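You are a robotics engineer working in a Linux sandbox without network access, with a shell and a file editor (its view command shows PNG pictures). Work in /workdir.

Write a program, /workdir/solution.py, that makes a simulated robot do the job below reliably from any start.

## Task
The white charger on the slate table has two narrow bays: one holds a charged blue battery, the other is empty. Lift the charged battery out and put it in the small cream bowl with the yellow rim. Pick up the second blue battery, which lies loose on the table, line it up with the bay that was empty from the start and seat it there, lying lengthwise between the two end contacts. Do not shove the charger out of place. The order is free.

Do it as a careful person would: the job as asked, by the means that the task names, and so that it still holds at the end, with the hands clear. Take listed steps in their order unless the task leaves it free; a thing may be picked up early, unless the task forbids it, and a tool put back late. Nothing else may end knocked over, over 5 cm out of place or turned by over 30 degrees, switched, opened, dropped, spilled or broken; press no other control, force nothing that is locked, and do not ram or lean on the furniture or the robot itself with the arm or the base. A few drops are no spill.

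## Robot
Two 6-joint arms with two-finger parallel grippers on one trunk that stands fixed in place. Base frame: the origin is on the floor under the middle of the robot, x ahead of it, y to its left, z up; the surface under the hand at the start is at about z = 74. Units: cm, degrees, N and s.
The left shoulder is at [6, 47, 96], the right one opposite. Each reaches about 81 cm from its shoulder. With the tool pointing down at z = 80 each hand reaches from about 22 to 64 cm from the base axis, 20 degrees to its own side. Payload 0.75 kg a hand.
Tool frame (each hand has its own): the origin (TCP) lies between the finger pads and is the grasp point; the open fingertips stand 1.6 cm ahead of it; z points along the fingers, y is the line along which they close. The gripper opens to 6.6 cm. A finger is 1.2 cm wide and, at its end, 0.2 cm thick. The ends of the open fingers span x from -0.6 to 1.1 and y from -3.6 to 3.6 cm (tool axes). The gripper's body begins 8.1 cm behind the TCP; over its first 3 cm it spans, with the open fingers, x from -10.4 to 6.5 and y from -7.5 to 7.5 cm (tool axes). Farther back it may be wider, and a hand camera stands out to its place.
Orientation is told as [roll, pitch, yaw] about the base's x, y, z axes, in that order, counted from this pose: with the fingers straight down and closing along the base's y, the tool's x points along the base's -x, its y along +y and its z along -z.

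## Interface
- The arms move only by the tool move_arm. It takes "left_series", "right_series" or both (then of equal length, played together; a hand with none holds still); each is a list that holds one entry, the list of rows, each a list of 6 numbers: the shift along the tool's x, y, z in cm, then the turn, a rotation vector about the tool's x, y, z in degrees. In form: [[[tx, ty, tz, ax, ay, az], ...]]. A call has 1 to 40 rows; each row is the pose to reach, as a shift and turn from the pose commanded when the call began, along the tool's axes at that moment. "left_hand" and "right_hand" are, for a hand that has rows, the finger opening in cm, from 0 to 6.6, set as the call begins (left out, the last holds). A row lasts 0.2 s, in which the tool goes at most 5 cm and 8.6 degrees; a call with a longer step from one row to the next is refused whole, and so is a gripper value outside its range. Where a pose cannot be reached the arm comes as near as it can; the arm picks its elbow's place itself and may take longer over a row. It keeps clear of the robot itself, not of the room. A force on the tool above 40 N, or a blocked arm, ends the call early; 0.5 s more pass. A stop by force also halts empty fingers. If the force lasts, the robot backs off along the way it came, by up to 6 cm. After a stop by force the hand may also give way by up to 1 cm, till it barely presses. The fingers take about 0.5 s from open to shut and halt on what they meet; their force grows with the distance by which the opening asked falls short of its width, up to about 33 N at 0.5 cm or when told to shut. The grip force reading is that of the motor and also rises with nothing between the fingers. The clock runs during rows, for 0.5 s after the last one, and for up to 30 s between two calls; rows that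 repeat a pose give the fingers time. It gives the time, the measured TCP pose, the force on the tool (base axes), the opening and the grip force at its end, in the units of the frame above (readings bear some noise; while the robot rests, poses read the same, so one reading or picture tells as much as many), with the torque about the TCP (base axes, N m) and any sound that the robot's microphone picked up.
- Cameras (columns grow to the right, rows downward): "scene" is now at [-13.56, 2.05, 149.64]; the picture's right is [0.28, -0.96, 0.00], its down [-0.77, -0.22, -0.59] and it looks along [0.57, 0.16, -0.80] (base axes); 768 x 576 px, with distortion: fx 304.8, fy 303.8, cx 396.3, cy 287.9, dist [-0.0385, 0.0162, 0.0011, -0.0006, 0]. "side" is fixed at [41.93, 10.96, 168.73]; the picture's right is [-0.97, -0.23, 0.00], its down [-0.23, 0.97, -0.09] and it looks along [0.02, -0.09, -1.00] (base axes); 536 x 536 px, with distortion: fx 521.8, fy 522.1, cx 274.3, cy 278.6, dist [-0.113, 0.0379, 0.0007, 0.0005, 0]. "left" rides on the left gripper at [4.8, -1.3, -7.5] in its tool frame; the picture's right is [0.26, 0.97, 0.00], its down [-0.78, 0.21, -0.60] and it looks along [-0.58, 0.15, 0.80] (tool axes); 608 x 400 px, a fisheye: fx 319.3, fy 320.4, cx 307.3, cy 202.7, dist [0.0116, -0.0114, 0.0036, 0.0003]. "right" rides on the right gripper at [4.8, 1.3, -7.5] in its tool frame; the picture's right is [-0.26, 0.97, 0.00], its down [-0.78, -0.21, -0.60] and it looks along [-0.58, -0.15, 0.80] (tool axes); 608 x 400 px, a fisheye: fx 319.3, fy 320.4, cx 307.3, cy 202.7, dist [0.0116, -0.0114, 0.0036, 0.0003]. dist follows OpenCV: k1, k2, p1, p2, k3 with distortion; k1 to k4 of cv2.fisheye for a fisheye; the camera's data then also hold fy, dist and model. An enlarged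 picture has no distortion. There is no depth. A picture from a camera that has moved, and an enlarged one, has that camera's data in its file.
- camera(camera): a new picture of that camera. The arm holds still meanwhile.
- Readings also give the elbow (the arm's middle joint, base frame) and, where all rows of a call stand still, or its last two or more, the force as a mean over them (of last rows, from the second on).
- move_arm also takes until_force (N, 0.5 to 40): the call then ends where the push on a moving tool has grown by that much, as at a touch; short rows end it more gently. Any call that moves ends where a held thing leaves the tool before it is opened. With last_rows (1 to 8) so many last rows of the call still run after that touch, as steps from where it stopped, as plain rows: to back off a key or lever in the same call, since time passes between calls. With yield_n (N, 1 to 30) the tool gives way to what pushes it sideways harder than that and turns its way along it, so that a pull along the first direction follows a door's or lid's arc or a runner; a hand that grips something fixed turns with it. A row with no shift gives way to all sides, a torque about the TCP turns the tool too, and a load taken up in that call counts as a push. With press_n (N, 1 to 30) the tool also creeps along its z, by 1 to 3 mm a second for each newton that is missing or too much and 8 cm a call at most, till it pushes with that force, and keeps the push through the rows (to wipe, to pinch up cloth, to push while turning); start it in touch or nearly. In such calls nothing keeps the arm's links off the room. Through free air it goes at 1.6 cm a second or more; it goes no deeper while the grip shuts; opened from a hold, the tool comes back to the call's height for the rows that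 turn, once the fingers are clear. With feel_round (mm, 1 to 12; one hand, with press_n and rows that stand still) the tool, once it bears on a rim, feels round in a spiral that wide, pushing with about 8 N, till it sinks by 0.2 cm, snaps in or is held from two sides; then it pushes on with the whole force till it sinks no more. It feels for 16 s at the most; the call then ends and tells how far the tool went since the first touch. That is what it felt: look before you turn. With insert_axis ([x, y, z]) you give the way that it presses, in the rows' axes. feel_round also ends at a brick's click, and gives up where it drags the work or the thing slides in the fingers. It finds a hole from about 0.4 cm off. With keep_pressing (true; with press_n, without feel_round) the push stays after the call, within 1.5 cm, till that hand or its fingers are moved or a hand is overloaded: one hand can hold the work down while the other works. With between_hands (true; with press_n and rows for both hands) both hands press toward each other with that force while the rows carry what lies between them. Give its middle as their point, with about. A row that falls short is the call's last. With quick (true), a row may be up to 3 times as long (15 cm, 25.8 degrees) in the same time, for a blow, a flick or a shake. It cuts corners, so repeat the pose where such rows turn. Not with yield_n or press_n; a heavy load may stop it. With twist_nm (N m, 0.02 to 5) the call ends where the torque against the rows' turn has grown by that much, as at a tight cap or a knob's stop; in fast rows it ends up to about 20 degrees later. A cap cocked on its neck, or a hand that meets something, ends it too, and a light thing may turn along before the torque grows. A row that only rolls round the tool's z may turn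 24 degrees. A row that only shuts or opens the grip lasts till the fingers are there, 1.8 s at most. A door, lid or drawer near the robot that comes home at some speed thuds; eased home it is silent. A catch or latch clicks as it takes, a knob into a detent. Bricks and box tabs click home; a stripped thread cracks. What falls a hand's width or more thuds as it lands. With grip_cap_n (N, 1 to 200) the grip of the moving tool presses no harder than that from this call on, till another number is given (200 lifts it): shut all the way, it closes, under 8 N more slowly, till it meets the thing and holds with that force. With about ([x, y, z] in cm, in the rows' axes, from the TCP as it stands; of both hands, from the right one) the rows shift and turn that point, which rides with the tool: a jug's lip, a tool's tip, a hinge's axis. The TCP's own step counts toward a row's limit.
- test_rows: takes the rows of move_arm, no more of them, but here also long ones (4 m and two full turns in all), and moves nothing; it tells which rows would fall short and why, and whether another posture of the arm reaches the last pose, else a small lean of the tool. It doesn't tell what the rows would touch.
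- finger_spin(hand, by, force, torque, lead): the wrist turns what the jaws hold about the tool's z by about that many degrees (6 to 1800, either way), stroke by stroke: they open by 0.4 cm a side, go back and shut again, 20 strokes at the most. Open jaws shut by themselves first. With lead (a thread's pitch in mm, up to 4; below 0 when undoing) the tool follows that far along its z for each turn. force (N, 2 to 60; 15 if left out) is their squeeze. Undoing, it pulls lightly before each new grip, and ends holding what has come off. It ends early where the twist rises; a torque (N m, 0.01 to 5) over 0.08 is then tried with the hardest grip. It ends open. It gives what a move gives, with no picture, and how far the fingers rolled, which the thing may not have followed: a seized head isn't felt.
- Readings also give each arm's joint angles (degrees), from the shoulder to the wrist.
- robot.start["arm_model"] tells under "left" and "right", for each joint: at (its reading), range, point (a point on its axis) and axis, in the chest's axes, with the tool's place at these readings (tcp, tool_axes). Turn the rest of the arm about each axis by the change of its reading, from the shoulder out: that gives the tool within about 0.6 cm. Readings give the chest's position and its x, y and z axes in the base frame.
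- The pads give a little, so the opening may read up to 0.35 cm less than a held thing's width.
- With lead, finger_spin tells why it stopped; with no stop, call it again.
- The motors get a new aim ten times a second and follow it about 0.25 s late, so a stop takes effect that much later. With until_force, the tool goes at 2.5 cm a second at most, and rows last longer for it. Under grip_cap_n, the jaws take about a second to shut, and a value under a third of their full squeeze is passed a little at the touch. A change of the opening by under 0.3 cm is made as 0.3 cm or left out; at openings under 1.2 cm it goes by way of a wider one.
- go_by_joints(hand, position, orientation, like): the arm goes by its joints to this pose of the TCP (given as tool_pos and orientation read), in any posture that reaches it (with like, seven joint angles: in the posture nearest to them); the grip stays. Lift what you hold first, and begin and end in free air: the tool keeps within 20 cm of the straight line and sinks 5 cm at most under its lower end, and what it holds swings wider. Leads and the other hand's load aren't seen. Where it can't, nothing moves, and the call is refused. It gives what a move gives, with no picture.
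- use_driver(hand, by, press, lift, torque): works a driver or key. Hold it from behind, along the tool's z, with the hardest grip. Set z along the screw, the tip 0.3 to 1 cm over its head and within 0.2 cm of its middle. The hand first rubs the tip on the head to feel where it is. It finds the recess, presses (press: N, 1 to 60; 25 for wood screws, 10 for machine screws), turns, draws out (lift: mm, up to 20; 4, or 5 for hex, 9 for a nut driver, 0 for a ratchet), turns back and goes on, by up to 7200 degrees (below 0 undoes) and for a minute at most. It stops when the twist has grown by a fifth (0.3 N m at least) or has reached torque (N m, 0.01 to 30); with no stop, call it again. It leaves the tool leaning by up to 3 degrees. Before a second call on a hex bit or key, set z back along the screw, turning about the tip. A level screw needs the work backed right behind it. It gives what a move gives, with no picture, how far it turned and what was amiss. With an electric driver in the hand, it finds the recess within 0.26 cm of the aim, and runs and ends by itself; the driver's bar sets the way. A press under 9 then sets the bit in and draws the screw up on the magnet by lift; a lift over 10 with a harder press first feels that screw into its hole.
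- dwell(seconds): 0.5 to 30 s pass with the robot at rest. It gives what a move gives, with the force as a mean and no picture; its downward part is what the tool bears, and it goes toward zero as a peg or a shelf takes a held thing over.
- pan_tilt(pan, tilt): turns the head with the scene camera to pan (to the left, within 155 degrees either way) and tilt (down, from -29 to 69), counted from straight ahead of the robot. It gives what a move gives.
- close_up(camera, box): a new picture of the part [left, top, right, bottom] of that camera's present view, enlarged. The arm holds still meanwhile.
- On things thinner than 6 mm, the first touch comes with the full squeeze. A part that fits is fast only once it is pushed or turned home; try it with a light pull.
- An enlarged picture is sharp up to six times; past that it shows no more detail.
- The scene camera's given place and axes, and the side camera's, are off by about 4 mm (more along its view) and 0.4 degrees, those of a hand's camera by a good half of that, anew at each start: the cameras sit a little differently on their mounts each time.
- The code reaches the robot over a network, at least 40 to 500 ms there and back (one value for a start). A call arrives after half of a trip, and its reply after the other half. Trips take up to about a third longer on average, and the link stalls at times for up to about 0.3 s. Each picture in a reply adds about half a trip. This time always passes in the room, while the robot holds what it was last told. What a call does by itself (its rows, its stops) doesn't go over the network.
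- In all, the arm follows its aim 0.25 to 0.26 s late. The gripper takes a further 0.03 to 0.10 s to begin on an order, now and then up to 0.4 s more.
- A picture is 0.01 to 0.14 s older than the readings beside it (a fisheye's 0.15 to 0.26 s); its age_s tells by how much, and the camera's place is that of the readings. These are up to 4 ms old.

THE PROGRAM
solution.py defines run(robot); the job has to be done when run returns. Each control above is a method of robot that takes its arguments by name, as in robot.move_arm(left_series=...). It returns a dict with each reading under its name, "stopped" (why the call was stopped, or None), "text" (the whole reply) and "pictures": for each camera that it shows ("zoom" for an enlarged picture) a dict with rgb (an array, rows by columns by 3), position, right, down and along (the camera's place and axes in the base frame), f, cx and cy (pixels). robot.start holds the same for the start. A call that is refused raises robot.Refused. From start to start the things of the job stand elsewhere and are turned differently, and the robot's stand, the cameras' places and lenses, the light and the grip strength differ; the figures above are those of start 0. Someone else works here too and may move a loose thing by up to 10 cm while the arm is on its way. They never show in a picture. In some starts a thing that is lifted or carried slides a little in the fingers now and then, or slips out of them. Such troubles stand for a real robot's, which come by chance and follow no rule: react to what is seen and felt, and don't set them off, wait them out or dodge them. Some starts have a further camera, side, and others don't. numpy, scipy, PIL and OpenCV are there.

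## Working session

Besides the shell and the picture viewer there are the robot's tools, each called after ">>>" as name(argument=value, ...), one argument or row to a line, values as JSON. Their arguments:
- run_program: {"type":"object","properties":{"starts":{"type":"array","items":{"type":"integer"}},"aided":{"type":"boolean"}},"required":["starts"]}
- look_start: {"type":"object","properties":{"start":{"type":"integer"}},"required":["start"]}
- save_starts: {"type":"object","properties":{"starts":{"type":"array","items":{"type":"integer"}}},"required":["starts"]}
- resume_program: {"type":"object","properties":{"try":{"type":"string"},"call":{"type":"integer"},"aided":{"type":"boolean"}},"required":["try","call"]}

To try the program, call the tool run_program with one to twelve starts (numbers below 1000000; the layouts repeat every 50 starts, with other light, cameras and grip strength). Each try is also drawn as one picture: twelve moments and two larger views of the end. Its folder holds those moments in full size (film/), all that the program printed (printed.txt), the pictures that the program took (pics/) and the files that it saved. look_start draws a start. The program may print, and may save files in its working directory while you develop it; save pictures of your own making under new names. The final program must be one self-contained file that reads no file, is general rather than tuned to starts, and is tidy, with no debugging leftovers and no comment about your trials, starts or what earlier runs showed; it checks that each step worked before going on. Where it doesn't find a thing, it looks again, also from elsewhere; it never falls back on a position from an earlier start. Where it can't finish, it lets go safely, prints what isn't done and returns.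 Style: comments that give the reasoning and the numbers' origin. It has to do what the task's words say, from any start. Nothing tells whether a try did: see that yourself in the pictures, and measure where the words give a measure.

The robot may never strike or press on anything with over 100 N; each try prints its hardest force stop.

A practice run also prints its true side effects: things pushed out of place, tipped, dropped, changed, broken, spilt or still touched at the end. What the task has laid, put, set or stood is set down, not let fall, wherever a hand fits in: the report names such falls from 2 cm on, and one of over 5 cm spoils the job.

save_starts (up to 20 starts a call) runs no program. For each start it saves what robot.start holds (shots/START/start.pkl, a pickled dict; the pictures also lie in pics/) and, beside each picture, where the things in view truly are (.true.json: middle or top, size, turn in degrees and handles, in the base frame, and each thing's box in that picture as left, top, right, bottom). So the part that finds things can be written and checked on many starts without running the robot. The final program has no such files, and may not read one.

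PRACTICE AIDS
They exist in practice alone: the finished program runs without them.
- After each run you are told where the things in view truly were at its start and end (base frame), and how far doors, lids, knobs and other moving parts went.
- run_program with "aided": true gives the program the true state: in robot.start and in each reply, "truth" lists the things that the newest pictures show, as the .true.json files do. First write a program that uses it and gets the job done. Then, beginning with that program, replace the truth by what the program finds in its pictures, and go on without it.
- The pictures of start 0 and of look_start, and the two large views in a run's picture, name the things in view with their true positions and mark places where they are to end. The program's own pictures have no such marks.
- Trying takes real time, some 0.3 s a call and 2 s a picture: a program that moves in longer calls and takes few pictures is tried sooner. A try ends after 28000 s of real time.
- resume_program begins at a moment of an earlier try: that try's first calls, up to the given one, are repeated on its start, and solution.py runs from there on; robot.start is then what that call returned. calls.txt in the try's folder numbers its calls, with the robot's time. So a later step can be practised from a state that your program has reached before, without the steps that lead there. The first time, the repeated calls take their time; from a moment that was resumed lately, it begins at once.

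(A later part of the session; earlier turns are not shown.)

```bash
cd /workdir && cat src/c_arm.py
```

```text
# ---- The arms -----------------------------------------------------------------------
JOINTS = [0, 1, 3, 4, 5, 6]     # waist, shoulder, elbow, forearm, wrist, roll
SHOULDER, WRIST = np.array([[0, 1, 0, 0, 0, 0], [0, 0, 0, 1, 1, 1]])
TIP = frame(place=TIP_IN_TOOL)


def leaning(yaw, pitch):
    """Hand axes with the fingers pointing down, but leaning toward the yaw's direction."""
    return turn(EZ * yaw) @ turn(EY * -pitch) @ DOWN


def span(grip):
    """What a grip takes between the fingers: the cell's diameter, or else its length."""
    return 2 * (CELL_R if abs(grip[1, 0]) < 0.7 else CELL_HALF)


class Arm:
    """One arm with its camera. Two errors lie between a command and the fingers: friction
    makes each joint lag its aim, and each joint truly stands a little off its reading."""

    def __init__(self, robot, name, readings, both_arms):
        self.robot, self.name, self.readings, self.both_arms = robot, name, readings, both_arms
        self.side = 1 if name == "left" else -1
        model = readings["arm_model"][name]
        chest = frame(np.array(readings["chest axes"]).T, readings["chest position"])
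        self.home = np.array(model["at"])[JOINTS]
        self.points = apply(chest, model["point"])[JOINTS]
        self.axes = unit(np.array(model["axis"])[JOINTS]) @ chest[:3, :3].T
        tool_axes = Rotation.from_matrix(np.array(model["tool_axes"]).T).as_matrix()
        self.home_hand = chest @ frame(tool_axes, model["tcp"]) @ TIP
        self.low, self.high = np.array(model["range"])[JOINTS].T + [[2], [-2]]
        self.low[[2, 4]] = 30, 10   # elbow and wrist stay clear of their singular, straight poses
        self.offsets = np.zeros(6)          # true minus read angles
        self.shift = np.zeros(3)            # takes up the head camera's error
        self.calibrated = False
        self.aim, self.aim_known = self.joints + self.usual_lags(self.joints).mean(0), False
        self.held = None                    # pose of a held cell in the hand frame
        self.lens = readings["pictures"][name]
        self.camera = inv(self.hand) @ View(self.lens).pose

    def reading(self, key):
        return np.array(self.readings[f"{self.name}_{key}"])

    @property
    def joints(self):
        return self.reading("joint angles")[JOINTS]

    # -- kinematics
    def forward(self, angles):
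        """The hand's pose, and how it changes per degree of each joint."""
        pose, points, axes = np.eye(4), [], []
        for point, axis, angle in zip(self.points, self.axes, angles - self.home):
            points.append(apply(pose, point))
            axes.append(pose[:3, :3] @ axis)
            rotation = turn(axis * angle)
            pose = pose @ frame(rotation, point - rotation @ point)
        pose = pose @ self.home_hand
        return pose, np.hstack([np.radians(np.cross(axes, pose[:3, 3] - points)), axes]).T

    @property
    def slopes(self):
        return self.forward(self.joints + self.offsets)[1]

    def hand_at(self, joints):
        return shifted(self.forward(joints + self.offsets)[0], self.shift)

    def rounding(self):
        """Angles read to 0.1 degrees only, the tool's place to 0.1 mm: this is the rest."""
        return self.reading("tool_pos") - (self.forward(self.joints)[0] @ inv(TIP))[:3, 3]

    @property
    def hand(self):
        return shifted(self.hand_at(self.joints), self.rounding())

    def joints_for(self, hand, near=None):
        """The joint readings for a hand pose (Newton's method), or None if out of reach."""
        hand = shifted(hand, -self.shift)
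        wrist = apply(hand @ inv(self.home_hand), self.points[4])
        if np.linalg.norm(wrist - self.points[1]) > 60:         # 60.6 with a straight elbow
            return None
        angles = (self.home if near is None else near) + self.offsets
        for _ in range(30):
            pose, slopes = self.forward(angles)
            step = np.linalg.lstsq(slopes, change_between(pose, hand), rcond=None)[0]
            angles = wrap(angles + step * min(1, 30 / (abs(step).max() + 1e-9)))
            angles[[2, 4]] = np.maximum(angles[[2, 4]], (20, 5))
            if abs(step).max() < 0.03:
                joints = angles - self.offsets
                return joints if ((joints > self.low) & (joints < self.high)).all() else None
        return None

    def strain(self, hand):
        """0 for an easy posture, 1 or more where just enough room for corrections is left.
        The elbow counts most: near full stretch, moves and force readings get erratic."""
        joints = self.joints_for(hand)
        if joints is None:
            return np.inf
        room = np.minimum(joints - self.low, self.high - joints) - [5, 2, 8, 5, 6, 12]
        if room.min() < 0:
            return np.inf
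        return np.maximum(1 - room / [20, 8, 27, 90, 25, 40], 0) ** 2 @ [1, 1, 5, 1, 1, 1]

    def correct(self, seen, true):
        """A thing that seemed to be at one pose is at another, and so is the hand. The
        blame is shared by how far off each part usually is: the wrist's joints most."""
        goal = true @ inv(seen) @ self.hand
        doubt = np.array([0.6, 0.5, 0.5, 2.5, 2.5, 2.5, 0.6, 0.6, 0.3])
        for _ in range(3):
            slopes = np.hstack([self.slopes, np.eye(6, 3)])
            step = doubt * (np.linalg.pinv(slopes * doubt) @ change_between(self.hand, goal))
            self.offsets, self.shift = self.offsets + step[:6], self.shift + step[6:]

    # -- moving
    def usual_lags(self, joints):
        """Aim minus angle for falling and for rising angles, measured in small steps.
        Shoulder and elbow also sag, and the shoulder's friction grows with its load."""
        reach = np.linalg.norm((self.forward(joints)[0][:3, 3] - self.points[1])[:2])
        return np.array([[-0.15, -0.2 - 0.049 * reach, -0.75, -0.2, -0.25, -0.22],
                         [0.15, 0.25 - 0.011 * reach, 0.05, 0.2, 0.2, 0.22]])

    def send(self, aims, **options):
        """Command joint aims as rows, split up to keep under 5 cm and 8.6 degrees a row."""
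        def tool(aim):
            return self.forward(aim)[0] @ inv(TIP)

        steps = [self.aim]
        for aim in aims:
            change = change_between(tool(steps[-1]), tool(aim))
            extra = int(max(np.linalg.norm(change[:3]) / 4.4, np.linalg.norm(change[3:]) / 7.6))
            steps += list(np.linspace(steps[-1], aim, extra + 2)[1:])
        for first in range(1, len(steps), 40):
            origin, part = inv(tool(self.aim)), steps[first:first + 40]
            rows = [change_between(np.eye(4), origin @ tool(aim)).tolist() for aim in part]
            reply = self.robot.move_arm(**{f"{self.name}_series": [rows]}, **options)
            self.readings.update(reply)
            self.aim = part[-1]
            if reply["stopped"] or abs(self.aim - self.joints).max() > 8:
                for arm in self.both_arms:      # a stop sets both aims to the readings
                    arm.aim, arm.aim_known = arm.joints, False
                raise Trouble(f"the {self.name} arm was stopped: {reply['stopped']}")

    def drive(self, goals):
        """Go through joint readings, one a row, with each aim ahead by the joint's lag.
        A joint that is stuck beyond its usual lag keeps half the excess, to come free.
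        One that is to stand still gets none, or the others' motion would shake it loose."""
        joints, aims = self.joints, []
        still = (abs(np.array(goals) - joints) <= 0.04).all(0)
        lags = np.where(still, self.usual_lags(joints).mean(0), self.aim - joints)
        for goal in goals:
            moves = abs(goal - joints) > 0.04
            falling, rising = self.usual_lags(goal)
            needed = np.where(goal > joints, np.maximum(rising, (rising + lags) / 2),
                              np.minimum(falling, (falling + lags) / 2))
            lags, joints = np.where(moves, needed, lags), np.where(moves, goal, joints)
            aims.append(joints + lags)
        self.send(aims + 2 * aims[-1:])     # two more rows to come to rest

    def follow(self, hands):
        goals, rounding = [self.joints], self.rounding()
        for hand in hands:
            goals.append(self.joints_for(shifted(hand, -rounding), goals[-1]))
            if goals[-1] is None:
                raise Trouble(f"the {self.name} arm cannot reach along its way")
        self.drive(goals[1:])

    def move(self, goal, pace=0.6):
        """A straight move of at most pace cm a row."""
        start = self.hand
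        change = change_between(start, goal)
        length = max(np.linalg.norm(change[:3]), np.linalg.norm(change[3:]) / 4)
        self.follow([nudged(start, change * share) for share in eased(length / pace)])

    def inch(self, goal, joints=SHOULDER + WRIST):
        """A short move, or only some joints' part in it. Waist and elbow, whose friction
        would blur it, stand still, at the price of a slight tilt."""
        used, served, step = [1, 3, 4, 5], [0, 1, 2, 5], np.zeros(6)
        step[used] = np.linalg.solve(self.slopes[np.ix_(served, used)],
                                     change_between(self.hand, goal)[served])
        step *= joints
        self.drive([self.joints + step * share for share in eased(abs(step).max() / 0.6)])

    def above(self, goal, height):
        """The pose from which the shoulder alone brings the hand down to the goal. That is
        the surest way down, as the wrist's joints stick and slip by 0.7 mm or so."""
        return nudged(goal, self.slopes[:, 1] / self.slopes[2, 1] * height)

    def is_above(self, goal, along, across):
        """Whether that way would end within so much of the goal, along and across the cell."""
        miss = change_between(self.above(goal, self.hand[2, 3] - goal[2, 3]), self.hand)
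        x, y, _ = miss[:3] @ turn(EZ * heading(goal[:3, 0]))
        return abs(x) < along and abs(y) < across and abs(miss[5]) < 1.5

    def line_up(self, goal, along, across):
        for _ in range(6):
            if self.is_above(goal, along, across):
                break
            self.inch(goal, WRIST)

    def settle_aim(self):
        """Rows are relative to the last aim, which is unknown at first and after a stop.
        One absolute move, on the spot and in free air, makes it known."""
        if not self.aim_known:
            tool = self.forward(self.aim)[0] @ inv(TIP)
            angles = Rotation.from_matrix(tool[:3, :3] @ DOWN).as_euler("xyz", degrees=True)
            self.readings.update(self.robot.go_by_joints(
                hand=self.name, position=tool[:3, 3].tolist(), orientation=angles.tolist(),
                like=self.reading("joint angles").tolist()))
            self.aim_known = True

    def set_fingers(self, opening):
        self.send([self.aim], **{f"{self.name}_hand": opening})

    def loosen(self):
        self.held = None
        self.set_fingers(min(max(self.reading("opening"), 2 * CELL_R) + PLAY, WIDE_OPEN))

    def holds(self):
        """Whether the fingers are shut on the cell; the pads give by up to 0.35."""
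        return self.held is not None and -0.55 < self.reading("opening") - span(self.held) < 0.35

    def note_hold(self, cell):
        self.held = rolled(inv(self.hand) @ cell, 0, up=-EZ)

    # -- seeing
    def solids(self):
        """The fingers. Their pads give, so on a cell they stand wider than they read."""
        return finger_solids(self.hand, max(self.reading("opening"), 2 * CELL_R + 0.02))

    def look(self, zoom_on=None):
        """A new view from the hand, enlarged on the given points if there are any."""
        pose = self.hand @ self.camera
        if zoom_on is None:
            picture = self.robot.camera(camera=self.name)["pictures"][self.name]
        else:
            box = View(self.lens, pose).box_round(zoom_on, square=True)
            picture = self.robot.close_up(camera=self.name, box=box)["pictures"]["zoom"]
        return View(picture, pose, self.solids())

    def calibrate_camera(self):
        """The camera sits some 2 mm off its given place. Its view of the fingers tells how."""
        view = self.look()
        view.solids = []
        hand, hits, _ = fit([view], finger_outline, self.hand, [0.2, 0.2, 0.25, 0.3, 0.3, 0.3], 0.8)
        if hits >= 50:
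            self.camera = inv(hand) @ view.pose
        return hits >= 50
```

```bash
cd /workdir && sed -n 1,400p src/d_job.py
```

```text
# ---- Grips and postures ---------------------------------------------------------------
# Points on the underside of the gripper's body and on its camera.
BODY = np.vstack([corners(np.linspace(-10.7, 6.2, 8), np.linspace(-7.5, 7.5, 7), [-9.7]),
                  corners((3.5, 6.0), (-2.8, 0, 2.8), [-8.4])])


def finger_backs(hand, opening):
    """Points on the outer sides of the fingers, from halfway up to past their knuckles."""
    sections = ((-1.3, 1.0), 1.25, -2.25), ((-2.05, 1.5), 3.4, -4.5), ((-2.05, 1.5), 3.7, -7)
    return apply(hand, np.vstack([corners(xs, (-opening / 2 - y, opening / 2 + y), [z])
                                  for xs, y, z in sections]))


def finger_ends(hand, opening):
    reach = opening / 2 + TIP_THICK
    return apply(hand, corners((-TIP_HALF, TIP_HALF), (-reach, reach), [0]))


def cell_bottom(cell):
    return apply(cell, corners(np.linspace(-CELL_HALF, CELL_HALF, 3), [0], [0])) - EZ * CELL_R


def extremes(arm, hand):
    """The points of the gripper and its load that would meet something first."""
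    opening = arm.reading("opening")
    load = [] if arm.held is None else [cell_bottom(hand @ arm.held)]
    return np.vstack([apply(hand, BODY), finger_backs(hand, opening),
                      finger_ends(hand, opening), *load])


def grip_for(yaw, pitch, along=0):
    """A cell's pose in a hand that leans along it. The lower corner of the fingers' ends
    comes 0.45 past the axis: well round the cell, yet short of the table."""
    lean = np.sin(np.radians(pitch))
    place = turn(EZ * yaw) @ [0.6 * lean + along, 0, TIP_HALF * abs(lean) - 0.45]
    return inv(frame(leaning(yaw, pitch), place))


def lean_cost(pitch):
    """A slight lean suits the arms best. Past 30 degrees the camera sees a cell almost end on."""
    return ((pitch - 10) / 30) ** 2 + 0.4 * max(pitch - 30, 0)


# Grips as (cost, grip). The odd ones, off the middle or by the ends, get a cell out of a
# tight spot and onto the open table.
GRIPS = [(lean_cost(pitch), grip_for(yaw, pitch))
         for pitch in (*range(5, 46, 5), 0, -10, -20, -30) for yaw in (0, 180)]
ODD_GRIPS = [(2 + lean_cost(pitch), grip_for(yaw, pitch, along))
             for pitch in (10, 20, 30, 40, -10) for yaw in (0, 180) for along in (-1.3, 1.3)
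             ] + [(4, grip_for(yaw, 0)) for yaw in (90, -90)]
DETOUR, END_FIRST, REVERSED, BRUSHING = 3, 7, 8, 30     # the costs of these drawbacks


def backed(hand, distance):
    return hand @ frame(place=EZ * -distance)


def kept_above(hand, z, opening):
    """The hand, raised as far as it takes to keep its fingers above a height."""
    return shifted(hand, EZ * max(0, z - finger_ends(hand, opening)[:, 2].min()))


def with_rolls(cell, rolls, easy_roll, cost=0):
    """Ways to hold a round cell at one pose, as (cost, cell pose)."""
    return [(cost + (roll / easy_roll) ** 2, rolled(cell, roll)) for roll in rolls]


def set_downs(place, yaw, cost=0):
    """Ways to set a cell down: level or, for one that sits badly in the fingers, end first."""
    ways = []
    for tilt in (0, 15, -15):
        raised = place + EZ * CELL_HALF * abs(np.sin(np.radians(tilt)))
        cell = level(raised, yaw) @ frame(turn(EY * tilt))
        ways += with_rolls(cell, (-12, 0, 12), 17, cost + END_FIRST * (tilt != 0))
    return ways


# ---- The job --------------------------------------------------------------------------
class Job:
    def __init__(self, robot):
        self.robot = robot
        self.setbacks = Trouble, robot.Refused
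        self.arms, readings = [], dict(robot.start)
        self.arms += [Arm(robot, name, readings, self.arms) for name in ("left", "right")]
        self.whole_pictures = dict(robot.start["pictures"])     # for the cameras' data
        self.charger = self.bowl = None
        self.bay = None         # the loose cell's goal, in the charger frame
        self.cells = {"charged": None, "loose": None}       # where they were last seen
        self.bystander = None   # the pose of the cell that is not being handled
        self.missing = set(self.cells)      # the cells that the last survey did not find
        self.false_alarms = []  # spots where a closer look showed no cell
        self.failed_grips = []  # as (arm, grip); others are preferred from then on
        self.round = 0

    def other(self, arm):
        return self.arms[arm is self.arms[0]]

    # -- what stands where
    def on_charger(self, points, margin=0.0):
        local = apply(inv(self.charger), points)
        return (abs(local[..., :2]) < np.add(CHARGER_HALF, margin)).all(-1)

    def ground(self, points, spare=1.5):
        """The height of whatever is under the points, or at most spare to their side."""
        heights = np.full(len(points), CORD_H if self.charger is None or self.bowl is None else 0.0)
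        if self.bowl is not None:
            r = np.linalg.norm(points[:, :2] - self.bowl[:2, 3], axis=1)
            wall = BOWL_FLOOR + (BOWL_H - BOWL_FLOOR) * np.minimum(r / (BOWL_R - 1), 1) ** 2
            heights = np.maximum(heights, wall * (r < BOWL_R + spare))
        if self.charger is not None:
            heights = np.maximum(heights, (CHARGER_H + CONTACT_H) * self.on_charger(points, spare))
        if self.bystander is not None:
            r = np.linalg.norm(points[:, :2] - self.bystander[:2, 3], axis=1)
            top = self.bystander[2, 3] + CELL_R - TABLE_Z
            heights = np.maximum(heights, top * (r < CELL_HALF + spare))
        return np.where(points[:, 0] < DECK_X + max(spare, 0.5), DECK_Z, TABLE_Z + heights)

    def clearance(self, points, spare=1.5):
        return (points[:, 2] - self.ground(points, spare)).min()

    def behind_charger(self, points):
        """Where the cord may be."""
        x, y, _ = apply(inv(self.charger), points).T
        return (x > CHARGER_HALF[0]) & (x < 25) & (abs(y) < 8)

    def bay_of(self, cell):
        """The pose of the bay, in the charger frame, in which the cell is seated, or None."""
        local = inv(self.charger) @ cell
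        bay = level([BAY_X, np.copysign(BAY_Y, local[1, 3]), CELL_R], 0)
        # The ends have 0.3 of play sideways. Resting on a contact lifts one by 1.2.
        straight = (abs(local[1:3, 0]) * 2 * CELL_HALF < 0.6).all()
        inside = (abs(local[:3, 3] - bay[:3, 3]) < [0.4, 0.35, 0.28]).all()
        return bay if straight and inside else None

    def in_bowl(self, cell):
        """In the bowl a cell rolls to the middle. One further out lies under the rim."""
        return apart(cell, self.bowl) < 0.6 * BOWL_R

    def done(self, name):
        if name in self.missing:
            return False
        if name == "charged":
            return self.in_bowl(self.cells[name])
        bay = self.bay_of(self.cells[name])
        return bay is not None and apart(bay, self.bay) < 1

    # -- getting about
    def travel(self, arm, goal, margin=4.0, pace=3.0):
        """Rise to a margin above all that is on the way, cross over and come down."""
        start, first, last = arm.hand, arm.joints, arm.joints_for(goal)
        if last is None:
            raise Trouble(f"the {arm.name} arm cannot reach its goal")
        way = goal[:3, 3] - start[:3, 3]
        rows = max(np.linalg.norm(way) / pace, abs(last - first).max() / (2.4 * pace))
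        if rows < 0.5:
            return arm.move(goal)
        path, lifts = [], []
        for share in [0, *eased(rows)]:
            # Turning as the joints would keeps the roll joint within its range.
            hand = frame(arm.hand_at(first + (last - first) * share)[:3, :3],
                         start[:3, 3] + way * share)
            points = extremes(arm, hand)
            room = self.clearance(points)
            if self.charger is not None:
                over_cord = points[self.behind_charger(points), 2] - TABLE_Z - CORD_H + margin
                room = min([room, *over_cord])
            path.append(hand)
            lifts.append(max(0, margin - room))
        lifts = maximum_filter1d(lifts, 5)      # the arm cuts corners by a row or two
        lifts = np.minimum(np.maximum.accumulate(lifts), np.maximum.accumulate(lifts[::-1])[::-1])
        hands, height = [], 0
        for hand, lift in zip(path, lifts):
            steps = int(abs(lift - height) / pace) + 1
            hands += [shifted(hand, EZ * z) for z in np.linspace(height, lift, steps + 1)[1:]]
            height = lift
        arm.follow(hands + [shifted(goal, EZ * height * (1 - share))
                            for share in eased(height / 1.0) if height])

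    def bring(self, arm, cell):
        """Carry the held cell to a pose, and low, in case it slips. One that falls on the
        charger's edges rolls far, so the way leads round the charger's front and crosses
        its top lengthwise only."""
        stops = [arm.hand @ arm.held, cell]
        way = np.linspace(stops[0][:3, 3], cell[:3, 3], 20)
        if apart(*stops) > 2.5 and self.on_charger(way, CELL_HALF).any():
            front = -CHARGER_HALF[0] - CELL_HALF - 1.8
            backs = [min(front - (inv(self.charger) @ stop)[0, 3], 0) for stop in stops]
            stops[1:1] = [shifted(stop, self.charger[:3, 0] * back)
                          for stop, back in zip(stops, backs) if back < -1]
        for start, stop in zip(stops, stops[1:]):
            hand = stop @ inv(arm.held)
            if stop is cell or arm.strain(hand) < np.inf:
                # Heights are best known at the charger, where the hand takes its bearings.
                close = self.on_charger(np.array([start, stop])[:, :3, 3]).any()
                self.travel(arm, hand, *((0.9, 1.2) if close else (1.8, 1.8)))

    def park(self, *arms):
        """High and to the side, out of the way of the other arm and of the head camera.
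        To keep the arms apart, one is always parked while the other gets about; they
        only meet at the charger, each from its own side."""
        for arm in arms:
            spot = frame(DOWN, [36, 36 * arm.side, 104])
            if abs(change_between(arm.hand, spot)).max() > 6:
                self.travel(arm, spot)
            arm.settle_aim()

    def tightness(self, hand, opening):
        """The cost of little room beside the fingers. They may, at worst, brush a thing."""
        backs = finger_backs(hand, opening)
        for spare, cost in (1.5, 0), (1.1, 0.3), (0.7, 1.2), (0.3, 3), (-0.6, BRUSHING):
            if self.clearance(backs, spare) > 0.3:
                return cost
        return np.inf

    def meets_contact(self, hand, grip):
        """Whether the last centimetre of a finger, open or shut, comes close to a contact."""
        sections = ((-0.6, 0, 0.6), 0.45, 0), ((-0.85, 0, 0.7), 0.85, -0.9)
        points = np.vstack([corners(xs, span(grip) / 2 + np.array([0, y]), [z]) * [1, s, 1]
                            for xs, y, z in sections for s in (1, -1)])
        x, y, z = apply(inv(self.charger) @ hand, points).T
        return ((abs(abs(x - BAY_X) - BAY_HALF[0] - WALL / 2) < WALL / 2 + 0.3)
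                & (abs(abs(y) - BAY_Y) < BAY_HALF[1] + 0.15) & (z < CONTACT_H + 0.2)).any()

    def cheapest(self, arm, held, goals):
        """Of the (cost, cell pose) goals, the best one for this arm and grip."""
        best = np.inf, None
        for cost, cell in sorted(goals, key=lambda goal: goal[0]):
            if cost >= best[0]:
                break
            hand = cell @ inv(held)
            room = self.clearance(apply(hand, BODY))
            cost += max(0, 1 - room / 3) if room > 0.7 else np.inf
            if not self.on_charger(cell[:3, 3]):
                cost += self.tightness(hand, span(held) + PLAY)
            elif self.meets_contact(hand, held):
                continue
            elif hand[:3, 0] @ self.charger[:3, 0] > 0:
                cost += 4       # the camera would miss the display, its best landmark
            for height, weight in (0, 1), (5, 0.5):
                if cost < best[0]:
                    cost += weight * arm.strain(shifted(hand, EZ * height))
            best = min(best, (cost, cell), key=lambda goal: goal[0])
        return best

    def goal_for(self, arm, goals):
        goal = self.cheapest(arm, arm.held, goals)[1]
        if goal is None:
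            raise Trouble("the cell cannot be put down the way it is held")
        return goal

    # -- looking
    def overview(self, camera):
        """The work area, enlarged from one of the fixed cameras."""
        whole = View(self.whole_pictures[camera])
        box = whole.box_round(corners(*WORK_AREA, (TABLE_Z, TABLE_Z + BOWL_H)), square=False)
        return View(self.robot.close_up(camera=camera, box=box)["pictures"]["zoom"])

    def overviews(self):
        """Views of the table: from the fixed cameras, then from the hands, high up."""
        for camera in ("scene", "side"):
            if camera in self.whole_pictures:
                self.park(*self.arms)
                yield self.overview(camera)
        # Between them, these posts (x, y, yaw) cover one arm's half of the work area.
        posts = (28, 26, 0), (30, 6, 0), (46, 14, -40), (54, 28, -20), (46, 22, -130)
        for arm, (x, y, yaw) in itertools.product(self.arms, posts):
            self.park(self.other(arm))
            self.travel(arm, frame(leaning(yaw * arm.side, 0), [x, y * arm.side, 94]))
            yield arm.look()

    def bowl_has_moved(self):
        """A glance with the head camera. If an arm hides the bowl, nothing is learnt."""
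        bowl = find_bowl(self.overview("scene"), around(self.bowl[:3, 3], 12))
        if bowl is None or apart(bowl, self.bowl) < 2:
            return False
        self.bowl = bowl
        return True

    def solids(self, bowl=True):
        """What may block a camera's sight. The bowl does so only when seen from the side."""
        return (self.arms[0].solids() + self.arms[1].solids() + bay_solids(self.charger)
                + ([bowl_solid(self.bowl)] if bowl else []))

    def take_bearings(self, arm, view, search=False):
        """Fit the charger in a hand's view. That tells where the hand truly is or, if
        this is known already and the difference is large, where the charger has gone."""
        seen = None
        if arm.calibrated:
            view.solids = self.solids() + [cell_solid(a.hand @ a.held) for a in self.arms
                                           if a.held is not None]
            seen = track_charger(view, self.charger)
        if seen is None and search:
            view.solids = arm.solids() + [bowl_solid(self.bowl)]
            seen = find_charger(view, around(self.charger[:3, 3], 20))
        if seen is not None and not arm.calibrated:
            if (abs(change_between(seen, self.charger)) > [5, 5, 5, 12, 12, 12]).any():
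                seen = None     # twice what the joints' errors can explain
        if seen is not None:
            if arm.calibrated and apart(seen, self.charger) > 1.2:
                self.charger_is_at(seen[:3, 3], heading(seen[:3, 0]))
            arm.correct(seen, self.charger)
            arm.calibrated = True
        view.pose, view.solids = arm.hand @ arm.camera, self.solids()
        return seen is not None

    def charger_is_at(self, place, yaw):
        charger = level([*place[:2], TABLE_Z + CHARGER_H], yaw)
        for name, cell in self.cells.items():
            if cell is not None and self.on_charger(cell[:3, 3]):
                self.cells[name] = charger @ inv(self.charger) @ cell
        self.charger = charger

    def look(self, arm):
        view = arm.look()
        if self.on_charger(arm.hand[:3, 3], 1):
            self.take_bearings(arm, view)
        view.solids = self.solids(bowl=False)
        return view

    def inspect(self, arm):
        """An enlarged view of the charger from the arm's side, with bearings taken."""
        middle, posts = apply(self.charger, [BAY_X / 2, 0, 0]), []
        slant = (0, 0, 15, -15)[self.round % 4]     # what keeps failing may work from elsewhere
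        for across, off_square in itertools.product((90, -90), range(-45, 46, 15)):
            # From 42 degrees up, the sight passes under the other gripper's body, and
            # from 34 cm away, the fingers stay some 6 cm clear of it.
            yaw = heading(self.charger[:3, 0]) + across + off_square
            rotation = leaning(yaw, 33)
            eye = middle + turn(EZ * yaw) @ [-25.3, 0, 22.8]
            post = frame(rotation, eye - rotation @ arm.camera[:3, 3])
            posts.append((arm.strain(post) + ((off_square - slant) / 15) ** 2, post))
        cost, post = min(posts, key=lambda option: option[0])
        if cost == np.inf:
            raise Trouble(f"the {arm.name} camera cannot get a view of the charger")
        if abs(change_between(arm.hand, post)).max() > 6:
            self.travel(arm, post)
        # Uncalibrated, the camera may be 6 degrees off, which is 3.5 cm at this distance.
        for spare in (1 if arm.calibrated else 4.5, 10):
            half_x, half_y = np.add(CHARGER_HALF, spare)
            box = corners((-half_x, half_x), (-half_y, half_y), (0, 3))
            view = arm.look(apply(self.charger, box))
            if self.take_bearings(arm, view, search=True):
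                return view
        raise Trouble("the charger is not where it was")

    def cells_on_charger(self):
        """Seen from both sides: a cell that has slipped may lie aslant on rails or
        contacts, or lean from the charger's edge down to the table."""
        self.park(*self.arms)
        views = [self.inspect(arm) for arm in self.arms]
        heights = self.charger[2, 3] + CELL_R + np.r_[-CHARGER_H, -1, 0:CONTACT_H:4j]
        cells = find_cells_in_depth(views, around(self.charger[:3, 3], 9), heights)
        return [cell for cell in cells if cell[2, 3] > TABLE_Z + CELL_R + 0.4]

    def cells_elsewhere(self, view):
        """The cells on the table or in the bowl. From afar, a glint may pass for one."""
        for cell in find_cells(view, WORK_AREA, TABLE_Z + CELL_R):
            if self.on_charger(along_sight(view, cell[:3, 3], cell[2, 3] + CHARGER_H)):
                continue
            if self.in_bowl(cell):
                cell[:3, 3] = along_sight(view, cell[:3, 3], cell[2, 3] + BOWL_FLOOR)
            if view.lens.get("model") == "fisheye":
                if refind_cell(view, cell, either_way=True) is not None:
                    yield cell
            elif all(apart(cell, spot) > 2 for spot in self.false_alarms):
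                yield cell

    def survey(self):
        """Find everything afresh, with more and more views until it is found."""
        for_charger, for_bowl, for_cells = itertools.tee(self.overviews(), 3)
        for view in for_charger:
            seen = find_charger(view, WORK_AREA)
            if seen is not None:    # a picture tells direction better than distance
                top = along_sight(view, seen[:3, 3], TABLE_Z + CHARGER_H)
                self.charger_is_at(top, heading(seen[:3, 0]))
                break
        else:
            raise Trouble("the charger is nowhere to be seen")
        for view in for_bowl:
            bowl = find_bowl(view, WORK_AREA)
            if bowl is not None:
                self.bowl = bowl
                break
        else:
            raise Trouble("the bowl is nowhere to be seen")
        cells = self.cells_on_charger()
        while len(cells) < 2 and (view := next(for_cells, None)):
            for cell in self.cells_elsewhere(view):
                if all(apart(cell, other) > 3 for other in cells):
                    cells.append(cell)
        self.tell_apart(cells[:2])

    def tell_apart(self, cells):
        """The cells look alike. At first the charged one is the one in a bay; later each
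        is the one nearer to where it was last seen or held."""
        if self.bay is None:
            bays = [self.bay_of(cell) for cell in cells]
            if len(cells) < 2 or bays[0] is None or bays[1] is not None:
                raise Trouble("there is not one cell in a bay and one on the table")
            self.bay = level(bays[0][:3, 3] * [1, -1, 1],
```

```bash
cd /workdir && sed -n 400,900p src/d_job.py
```

```text
            self.bay = level(bays[0][:3, 3] * [1, -1, 1],
                             180 * (cells[0][:3, 0] @ self.charger[:3, 0] < 0))
            names = "charged", "loose"
        else:
            names = min(itertools.permutations(self.cells, len(cells)), key=lambda names: sum(
                apart(self.cells[name], cell) for name, cell in zip(names, cells)))
        self.cells.update(zip(names, cells))
        self.missing = set(self.cells) - set(names)

    def cell_near(self, arm, expected, radius=0):
        """The exact pose of the cell that is expected here, or at most radius away."""
        view, guesses, on_charger = self.look(arm), [expected], self.on_charger(expected[:3, 3])
        if radius:
            found = find_cells(view, around(expected[:3, 3], radius + 4), expected[2, 3])
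            guesses = [cell for cell in sorted(found, key=lambda cell: apart(cell, expected))
                       if not self.on_charger(cell[:3, 3])
                       and apart(cell, self.bystander) > 2.5] + guesses
        for guess in guesses:
            cell = refind_cell(view, guess, on_charger, radius > 0)
            if cell is not None and apart(cell, expected) < radius + 2:
                return cell
        if on_charger:      # measured from both sides, and the charger gives the bearings
            return expected
        raise Trouble("the cell is not where it was expected")

    def check_hold(self, arm):
        """Measure how the cell sits in the fingers, where it may have slid or swung."""
        if not arm.holds():
            raise Trouble("the cell is not in the fingers")
        view = self.look(arm)
        changes = corners(np.arange(-1.5, 1.6, 0.25), [0], (-0.4, 0, 0.4),
                          [0], range(-30, 31, 6), [0])
        cell = fit_cell(view, arm.hand @ arm.held, changes, [0.5, 0.1, 0.4, 0.01, 8, 2])
        if cell is not None:
            arm.note_hold(cell)
        return view

    def watch(self, arm):
        """The held cell's pose in the charger frame. Its own hand looks along it, the
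        other hand across it, and both take their bearings from the charger."""
        across, along = self.inspect(self.other(arm)), self.check_hold(arm)
        across.solids = self.solids()
        cell, hits, in_sight = fit([along, across], cell_outline, arm.hand @ arm.held,
                                   [0.3, 0.2, 0.3, 0.01, 4, 2], 0.25)
        if hits < 0.4 * in_sight:
            raise Trouble("the held cell cannot be made out")
        arm.note_hold(cell)
        return inv(self.charger) @ cell

    # -- where a cell may go, as lists of (cost, cell pose)
    def final_goals(self, name):
        """The bowl's middle, or the bay: the same way round as the charged cell lay."""
        if name == "charged":
            place = self.bowl[:3, 3] + EZ * (BOWL_FLOOR + CELL_R)
            return [goal for yaw in range(0, 360, 20) for goal in set_downs(place, yaw)]
        return [goal for yaw, cost in ((0, 0), (180, REVERSED)) for goal in with_rolls(
            self.charger @ self.bay @ level([0, 0, 0], yaw), range(-20, 21, 5), 10, cost)]

    def table_goals(self, name):
        """Free spots that both arms reach, rated by how well the cell can go on from there."""
        spots = [spot for spot in corners(range(30, 43, 2), range(-14, 15, 2), [TABLE_Z + CELL_R])
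                 if self.ground(spot + 5 * unit(corners((-1, 0, 1), (-1, 0, 1), [0]))).max()
                 == TABLE_Z]
        spots.sort(key=lambda spot: max(np.linalg.norm(spot - arm.points[1]) for arm in self.arms))
        final, goals = self.final_goals(name), []
        ways_on = sorted(((cost + self.cheapest(arm, grip, final)[0], arm, grip)
                          for cost, grip in GRIPS for arm in self.arms),
                         key=lambda way: way[0])[:10]
        for spot, yaw in itertools.product(spots[:5], range(0, 360, 30)):
            cell, best = level(spot, yaw), BRUSHING
            for cost, arm, grip in ways_on:
                if cost < best:
                    best = min(best, cost + self.cheapest(arm, grip, self.picks(cell))[0])
            goals += set_downs(spot, yaw, DETOUR + best)
        return goals

    def picks(self, cell):
        if not self.on_charger(cell[:3, 3]):
            return with_rolls(cell, range(-25, 26, 5), 12)
        # Down between the rails, the lower finger of a rolled hand meets its rail too soon.
        most = 6 if cell[2, 3] < self.charger[2, 3] + RAIL_H + 0.5 else 20
        return with_rolls(cell, range(-most, most + 1, 2), most / 2.4)

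    def plan(self, cell, goals, grips):
        """The cost of the best way from the cell to a goal, and its arm, grip and roll."""
        best, picks = (np.inf, None), self.picks(cell)
        for (grip_cost, grip), arm in itertools.product(grips, self.arms):
            cost, pick = self.cheapest(arm, grip, picks)
            cost += grip_cost + 0.5 * sum(arm is a and grip is g for a, g in self.failed_grips)
            if cost < best[0]:
                cost += self.cheapest(arm, grip, goals)[0]
            if cost < best[0]:
                best = cost, (arm, grip, rotvec_of(rolled(cell, 0)[:3, :3].T @ pick[:3, :3])[0])
        return best

    # -- handling
    def pick(self, name, arm, grip, roll):
        """Close in on the cell, looking anew at each step. False if things have moved."""
        expected = self.cells[name]
        in_bay = self.on_charger(expected[:3, 3])
        opening = span(grip) + (0.47 if in_bay else PLAY)       # 0.47: over the rails' middles

        def hand_at(cell):
            floor = self.charger[2, 3] + RAIL_H if in_bay else cell[2, 3] - CELL_R
            return kept_above(rolled(cell, roll) @ inv(grip), floor, opening)

        arm.set_fingers(opening)
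        self.travel(arm, backed(hand_at(expected), 6))
        try:
            cell = self.cell_near(arm, expected, 0 if in_bay else 11)
        except Trouble:
            self.false_alarms.append(expected)
            raise
        self.cells[name] = cell
        turned = cell[:3, 0] @ expected[:3, 0] < np.cos(np.radians(10))
        if self.bowl_has_moved() or turned or apart(cell, expected) > 2.5:
            return False
        for height in (2.8, 1.7):           # the fingers pass the cell's top at about 1.1
            arm.move(arm.above(hand_at(cell), height))
            cell = self.cell_near(arm, cell)
        arm.line_up(hand_at(cell), 0.3, 0.07)
        # The rails leave only 0.2 of the cell's lower half, and so does the table to a rolled
        # hand. Then the fingers are to rest on them, with a newton or so.
        press = 0.2 if in_bay or abs(roll) > 12 else 0.05
        for _ in range(4):
            arm.inch(shifted(hand_at(cell), EZ * -press), SHOULDER)
            with contextlib.suppress(Trouble):      # glare may hide it; the grip will tell
                cell = self.cell_near(arm, cell)
            if not arm.is_above(hand_at(cell), 0.6, (opening - span(grip)) / 2 - 0.04):
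                arm.inch(arm.above(hand_at(cell), 0.7))
                arm.line_up(hand_at(cell), 0.3, 0.07)
            elif arm.hand[2, 3] - hand_at(cell)[2, 3] < 0.07:
                break
        arm.note_hold(cell)
        arm.held[1, 3] = 0      # the fingers centre it
        arm.set_fingers(0)
        if not arm.holds():
            raise Trouble("the fingers did not shut on the cell")
        arm.inch(shifted(arm.hand, EZ * 2.2))
        self.check_hold(arm)
        return True

    def release(self, arm):
        """Open just wide enough to come free, and rise."""
        cell = arm.hand @ arm.held
        arm.loosen()
        arm.inch(shifted(arm.hand, EZ * 4))
        return cell

    def seat(self, name, arm):
        """Line the cell up above the contacts, lower it between them and let go."""
        goal = inv(self.charger) @ self.goal_for(arm, self.final_goals(name))

        def hand_for(height):
            return shifted(self.charger @ goal, EZ * height) @ inv(arm.held)

        self.bring(arm, hand_for(CONTACT_H + 1.5) @ arm.held)
        highest = 0     # it may sink once it has been lined up, and on only if it gains
        for _ in range(12):
            ends = cell_bottom(self.watch(arm))[:, 2]
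            if ends.max() < CONTACT_H - 0.15 and np.ptp(ends) < 0.6:
                break           # both ends are down between the contacts
            entry = hand_for(CONTACT_H - 0.3)
            free = np.ptp(ends) < 0.3 and ends.min() < highest
            if free and arm.is_above(entry, 0.08 if ends.max() > CONTACT_H else 0.15, 0.2):
                # Fingers that open on the rails would drag the charger along.
                floor = self.charger[2, 3] + RAIL_H + 0.3
                clear = kept_above(hand_for(0.1), floor, 2 * CELL_R + PLAY)
                arm.inch(arm.above(entry, min(clear[2, 3] - entry[2, 3], -0.1)), SHOULDER)
                highest = ends.min() - 0.05
                continue
            if not free or ends.min() < CONTACT_H + 0.3:
                arm.move(arm.above(entry, 1.3), pace=0.3)
            arm.line_up(entry, 0.05, 0.12)
            highest = CONTACT_H + 1.4
        else:
            raise Trouble("the cell does not go into the bay")
        self.cells[name] = self.release(arm)

    def put_in_bowl(self, name, arm):
        """Sink in steps and look at each, as the bowl may be moved until the last moment."""
        def goal_at(height):
            return shifted(self.goal_for(arm, self.final_goals(name)), EZ * height)

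        for height in (BOWL_H + 1.5, BOWL_H - 1.5):
            self.bring(arm, goal_at(height))
            view = self.check_hold(arm)
            view.solids.append(cell_solid(arm.hand @ arm.held))
            bowl = find_bowl(view, around(self.bowl[:3, 3], 12))
            if bowl is None:
                raise Trouble("the bowl is not where it was")
            self.bowl = bowl
        self.bring(arm, goal_at(0.1))
        self.cells[name] = self.release(arm)
        self.cells[name] = self.cell_near(arm, self.cells[name], 4)

    def lay_down(self, name, arm, goals):
        """Set the cell on the table. The soft arm allows aiming 0.2 too low, to be sure."""
        goal = self.goal_for(arm, self.table_goals(name) if self.bowl_has_moved() else goals)
        self.bring(arm, shifted(goal, EZ * 1.8))
        self.check_hold(arm)
        arm.move(shifted(goal, EZ * -0.2) @ inv(arm.held), pace=0.4)
        self.cells[name] = self.release(arm)
        self.cells[name] = self.cell_near(arm, self.cells[name], 4)

    def carry(self, name):
        """Take a cell to its goal, and return True, or else to a handier spot."""
        cell, spots = self.cells[name], self.table_goals(name)
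        direct = self.plan(cell, self.final_goals(name), GRIPS)
        detour = self.plan(cell, spots, GRIPS + ODD_GRIPS)
        plan = direct[1] if direct[0] < detour[0] else detour[1]
        if plan is None:
            raise Trouble(f"the {name} cell is out of reach")
        arm = plan[0]
        self.park(self.other(arm))
        try:
            if not self.pick(name, *plan):
                return False
            if plan is detour[1]:
                self.lay_down(name, arm, spots)
                return False
            (self.seat if name == "loose" else self.put_in_bowl)(name, arm)
            return True
        except self.setbacks:
            self.failed_grips.append(plan[:2])
            self.let_go(name, arm)
            raise

    def let_go(self, name, arm):
        """After trouble: never drop a cell that is still held. Lay it on a free spot of the
        table or, failing that, on whatever is right below it."""
        if arm.holds():
            with contextlib.suppress(*self.setbacks):
                arm.move(shifted(arm.hand, EZ * 2))
                arm.settle_aim()
                self.park(self.other(arm))
                self.lay_down(name, arm, self.table_goals(name))
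        if arm.holds():
            with contextlib.suppress(*self.setbacks):
                room = self.clearance(extremes(arm, arm.hand), spare=0.3)
                arm.move(shifted(arm.hand, EZ * -max(room, 0)), pace=0.4)
        if arm.held is not None:
            self.cells[name] = arm.hand @ arm.held
            arm.loosen()

    # -- the whole job
    def prepare(self):
        self.robot.pan_tilt(pan=0, tilt=52)     # at the middle of the work area
        self.whole_pictures.update(self.robot.camera(camera="scene")["pictures"])
        for arm in self.arms:
            with contextlib.suppress(*self.setbacks):   # at worst, the given place serves
                if arm.reading("opening") < WIDE_OPEN - 0.1:
                    arm.set_fingers(WIDE_OPEN)
                if not arm.calibrate_camera():
                    self.park(arm)                      # for another background
                    arm.calibrate_camera()

    def work(self):
        """One round: look at everything, then do what is left. True if nothing was."""
        self.survey()
        left = [name for name in self.cells if not self.done(name) and name not in self.missing]
        for name in left:
            self.bystander, = (cell for other, cell in self.cells.items() if other != name)
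            if not any(self.carry(name) for _ in range(5)):
                raise Trouble(f"the {name} cell does not get to its goal")
        if self.missing:
            raise Trouble(f"the {min(self.missing)} cell is nowhere to be seen")
        return not left


def run(robot):
    job = Job(robot)
    job.prepare()
    for job.round in range(12):     # one to do the job, one to check it, the rest for mishaps
        try:
            if job.work():
                break
        except job.setbacks as trouble:
            print(f"Looking again: {trouble}.")
    for arm in job.arms:
        with contextlib.suppress(*job.setbacks):
            job.park(arm)
    for name, goal in (("loose", "seated in the empty bay"), ("charged", "in the bowl")):
        print(f"{'Done' if job.done(name) else 'NOT DONE'}: the {name} cell {goal}.")
```

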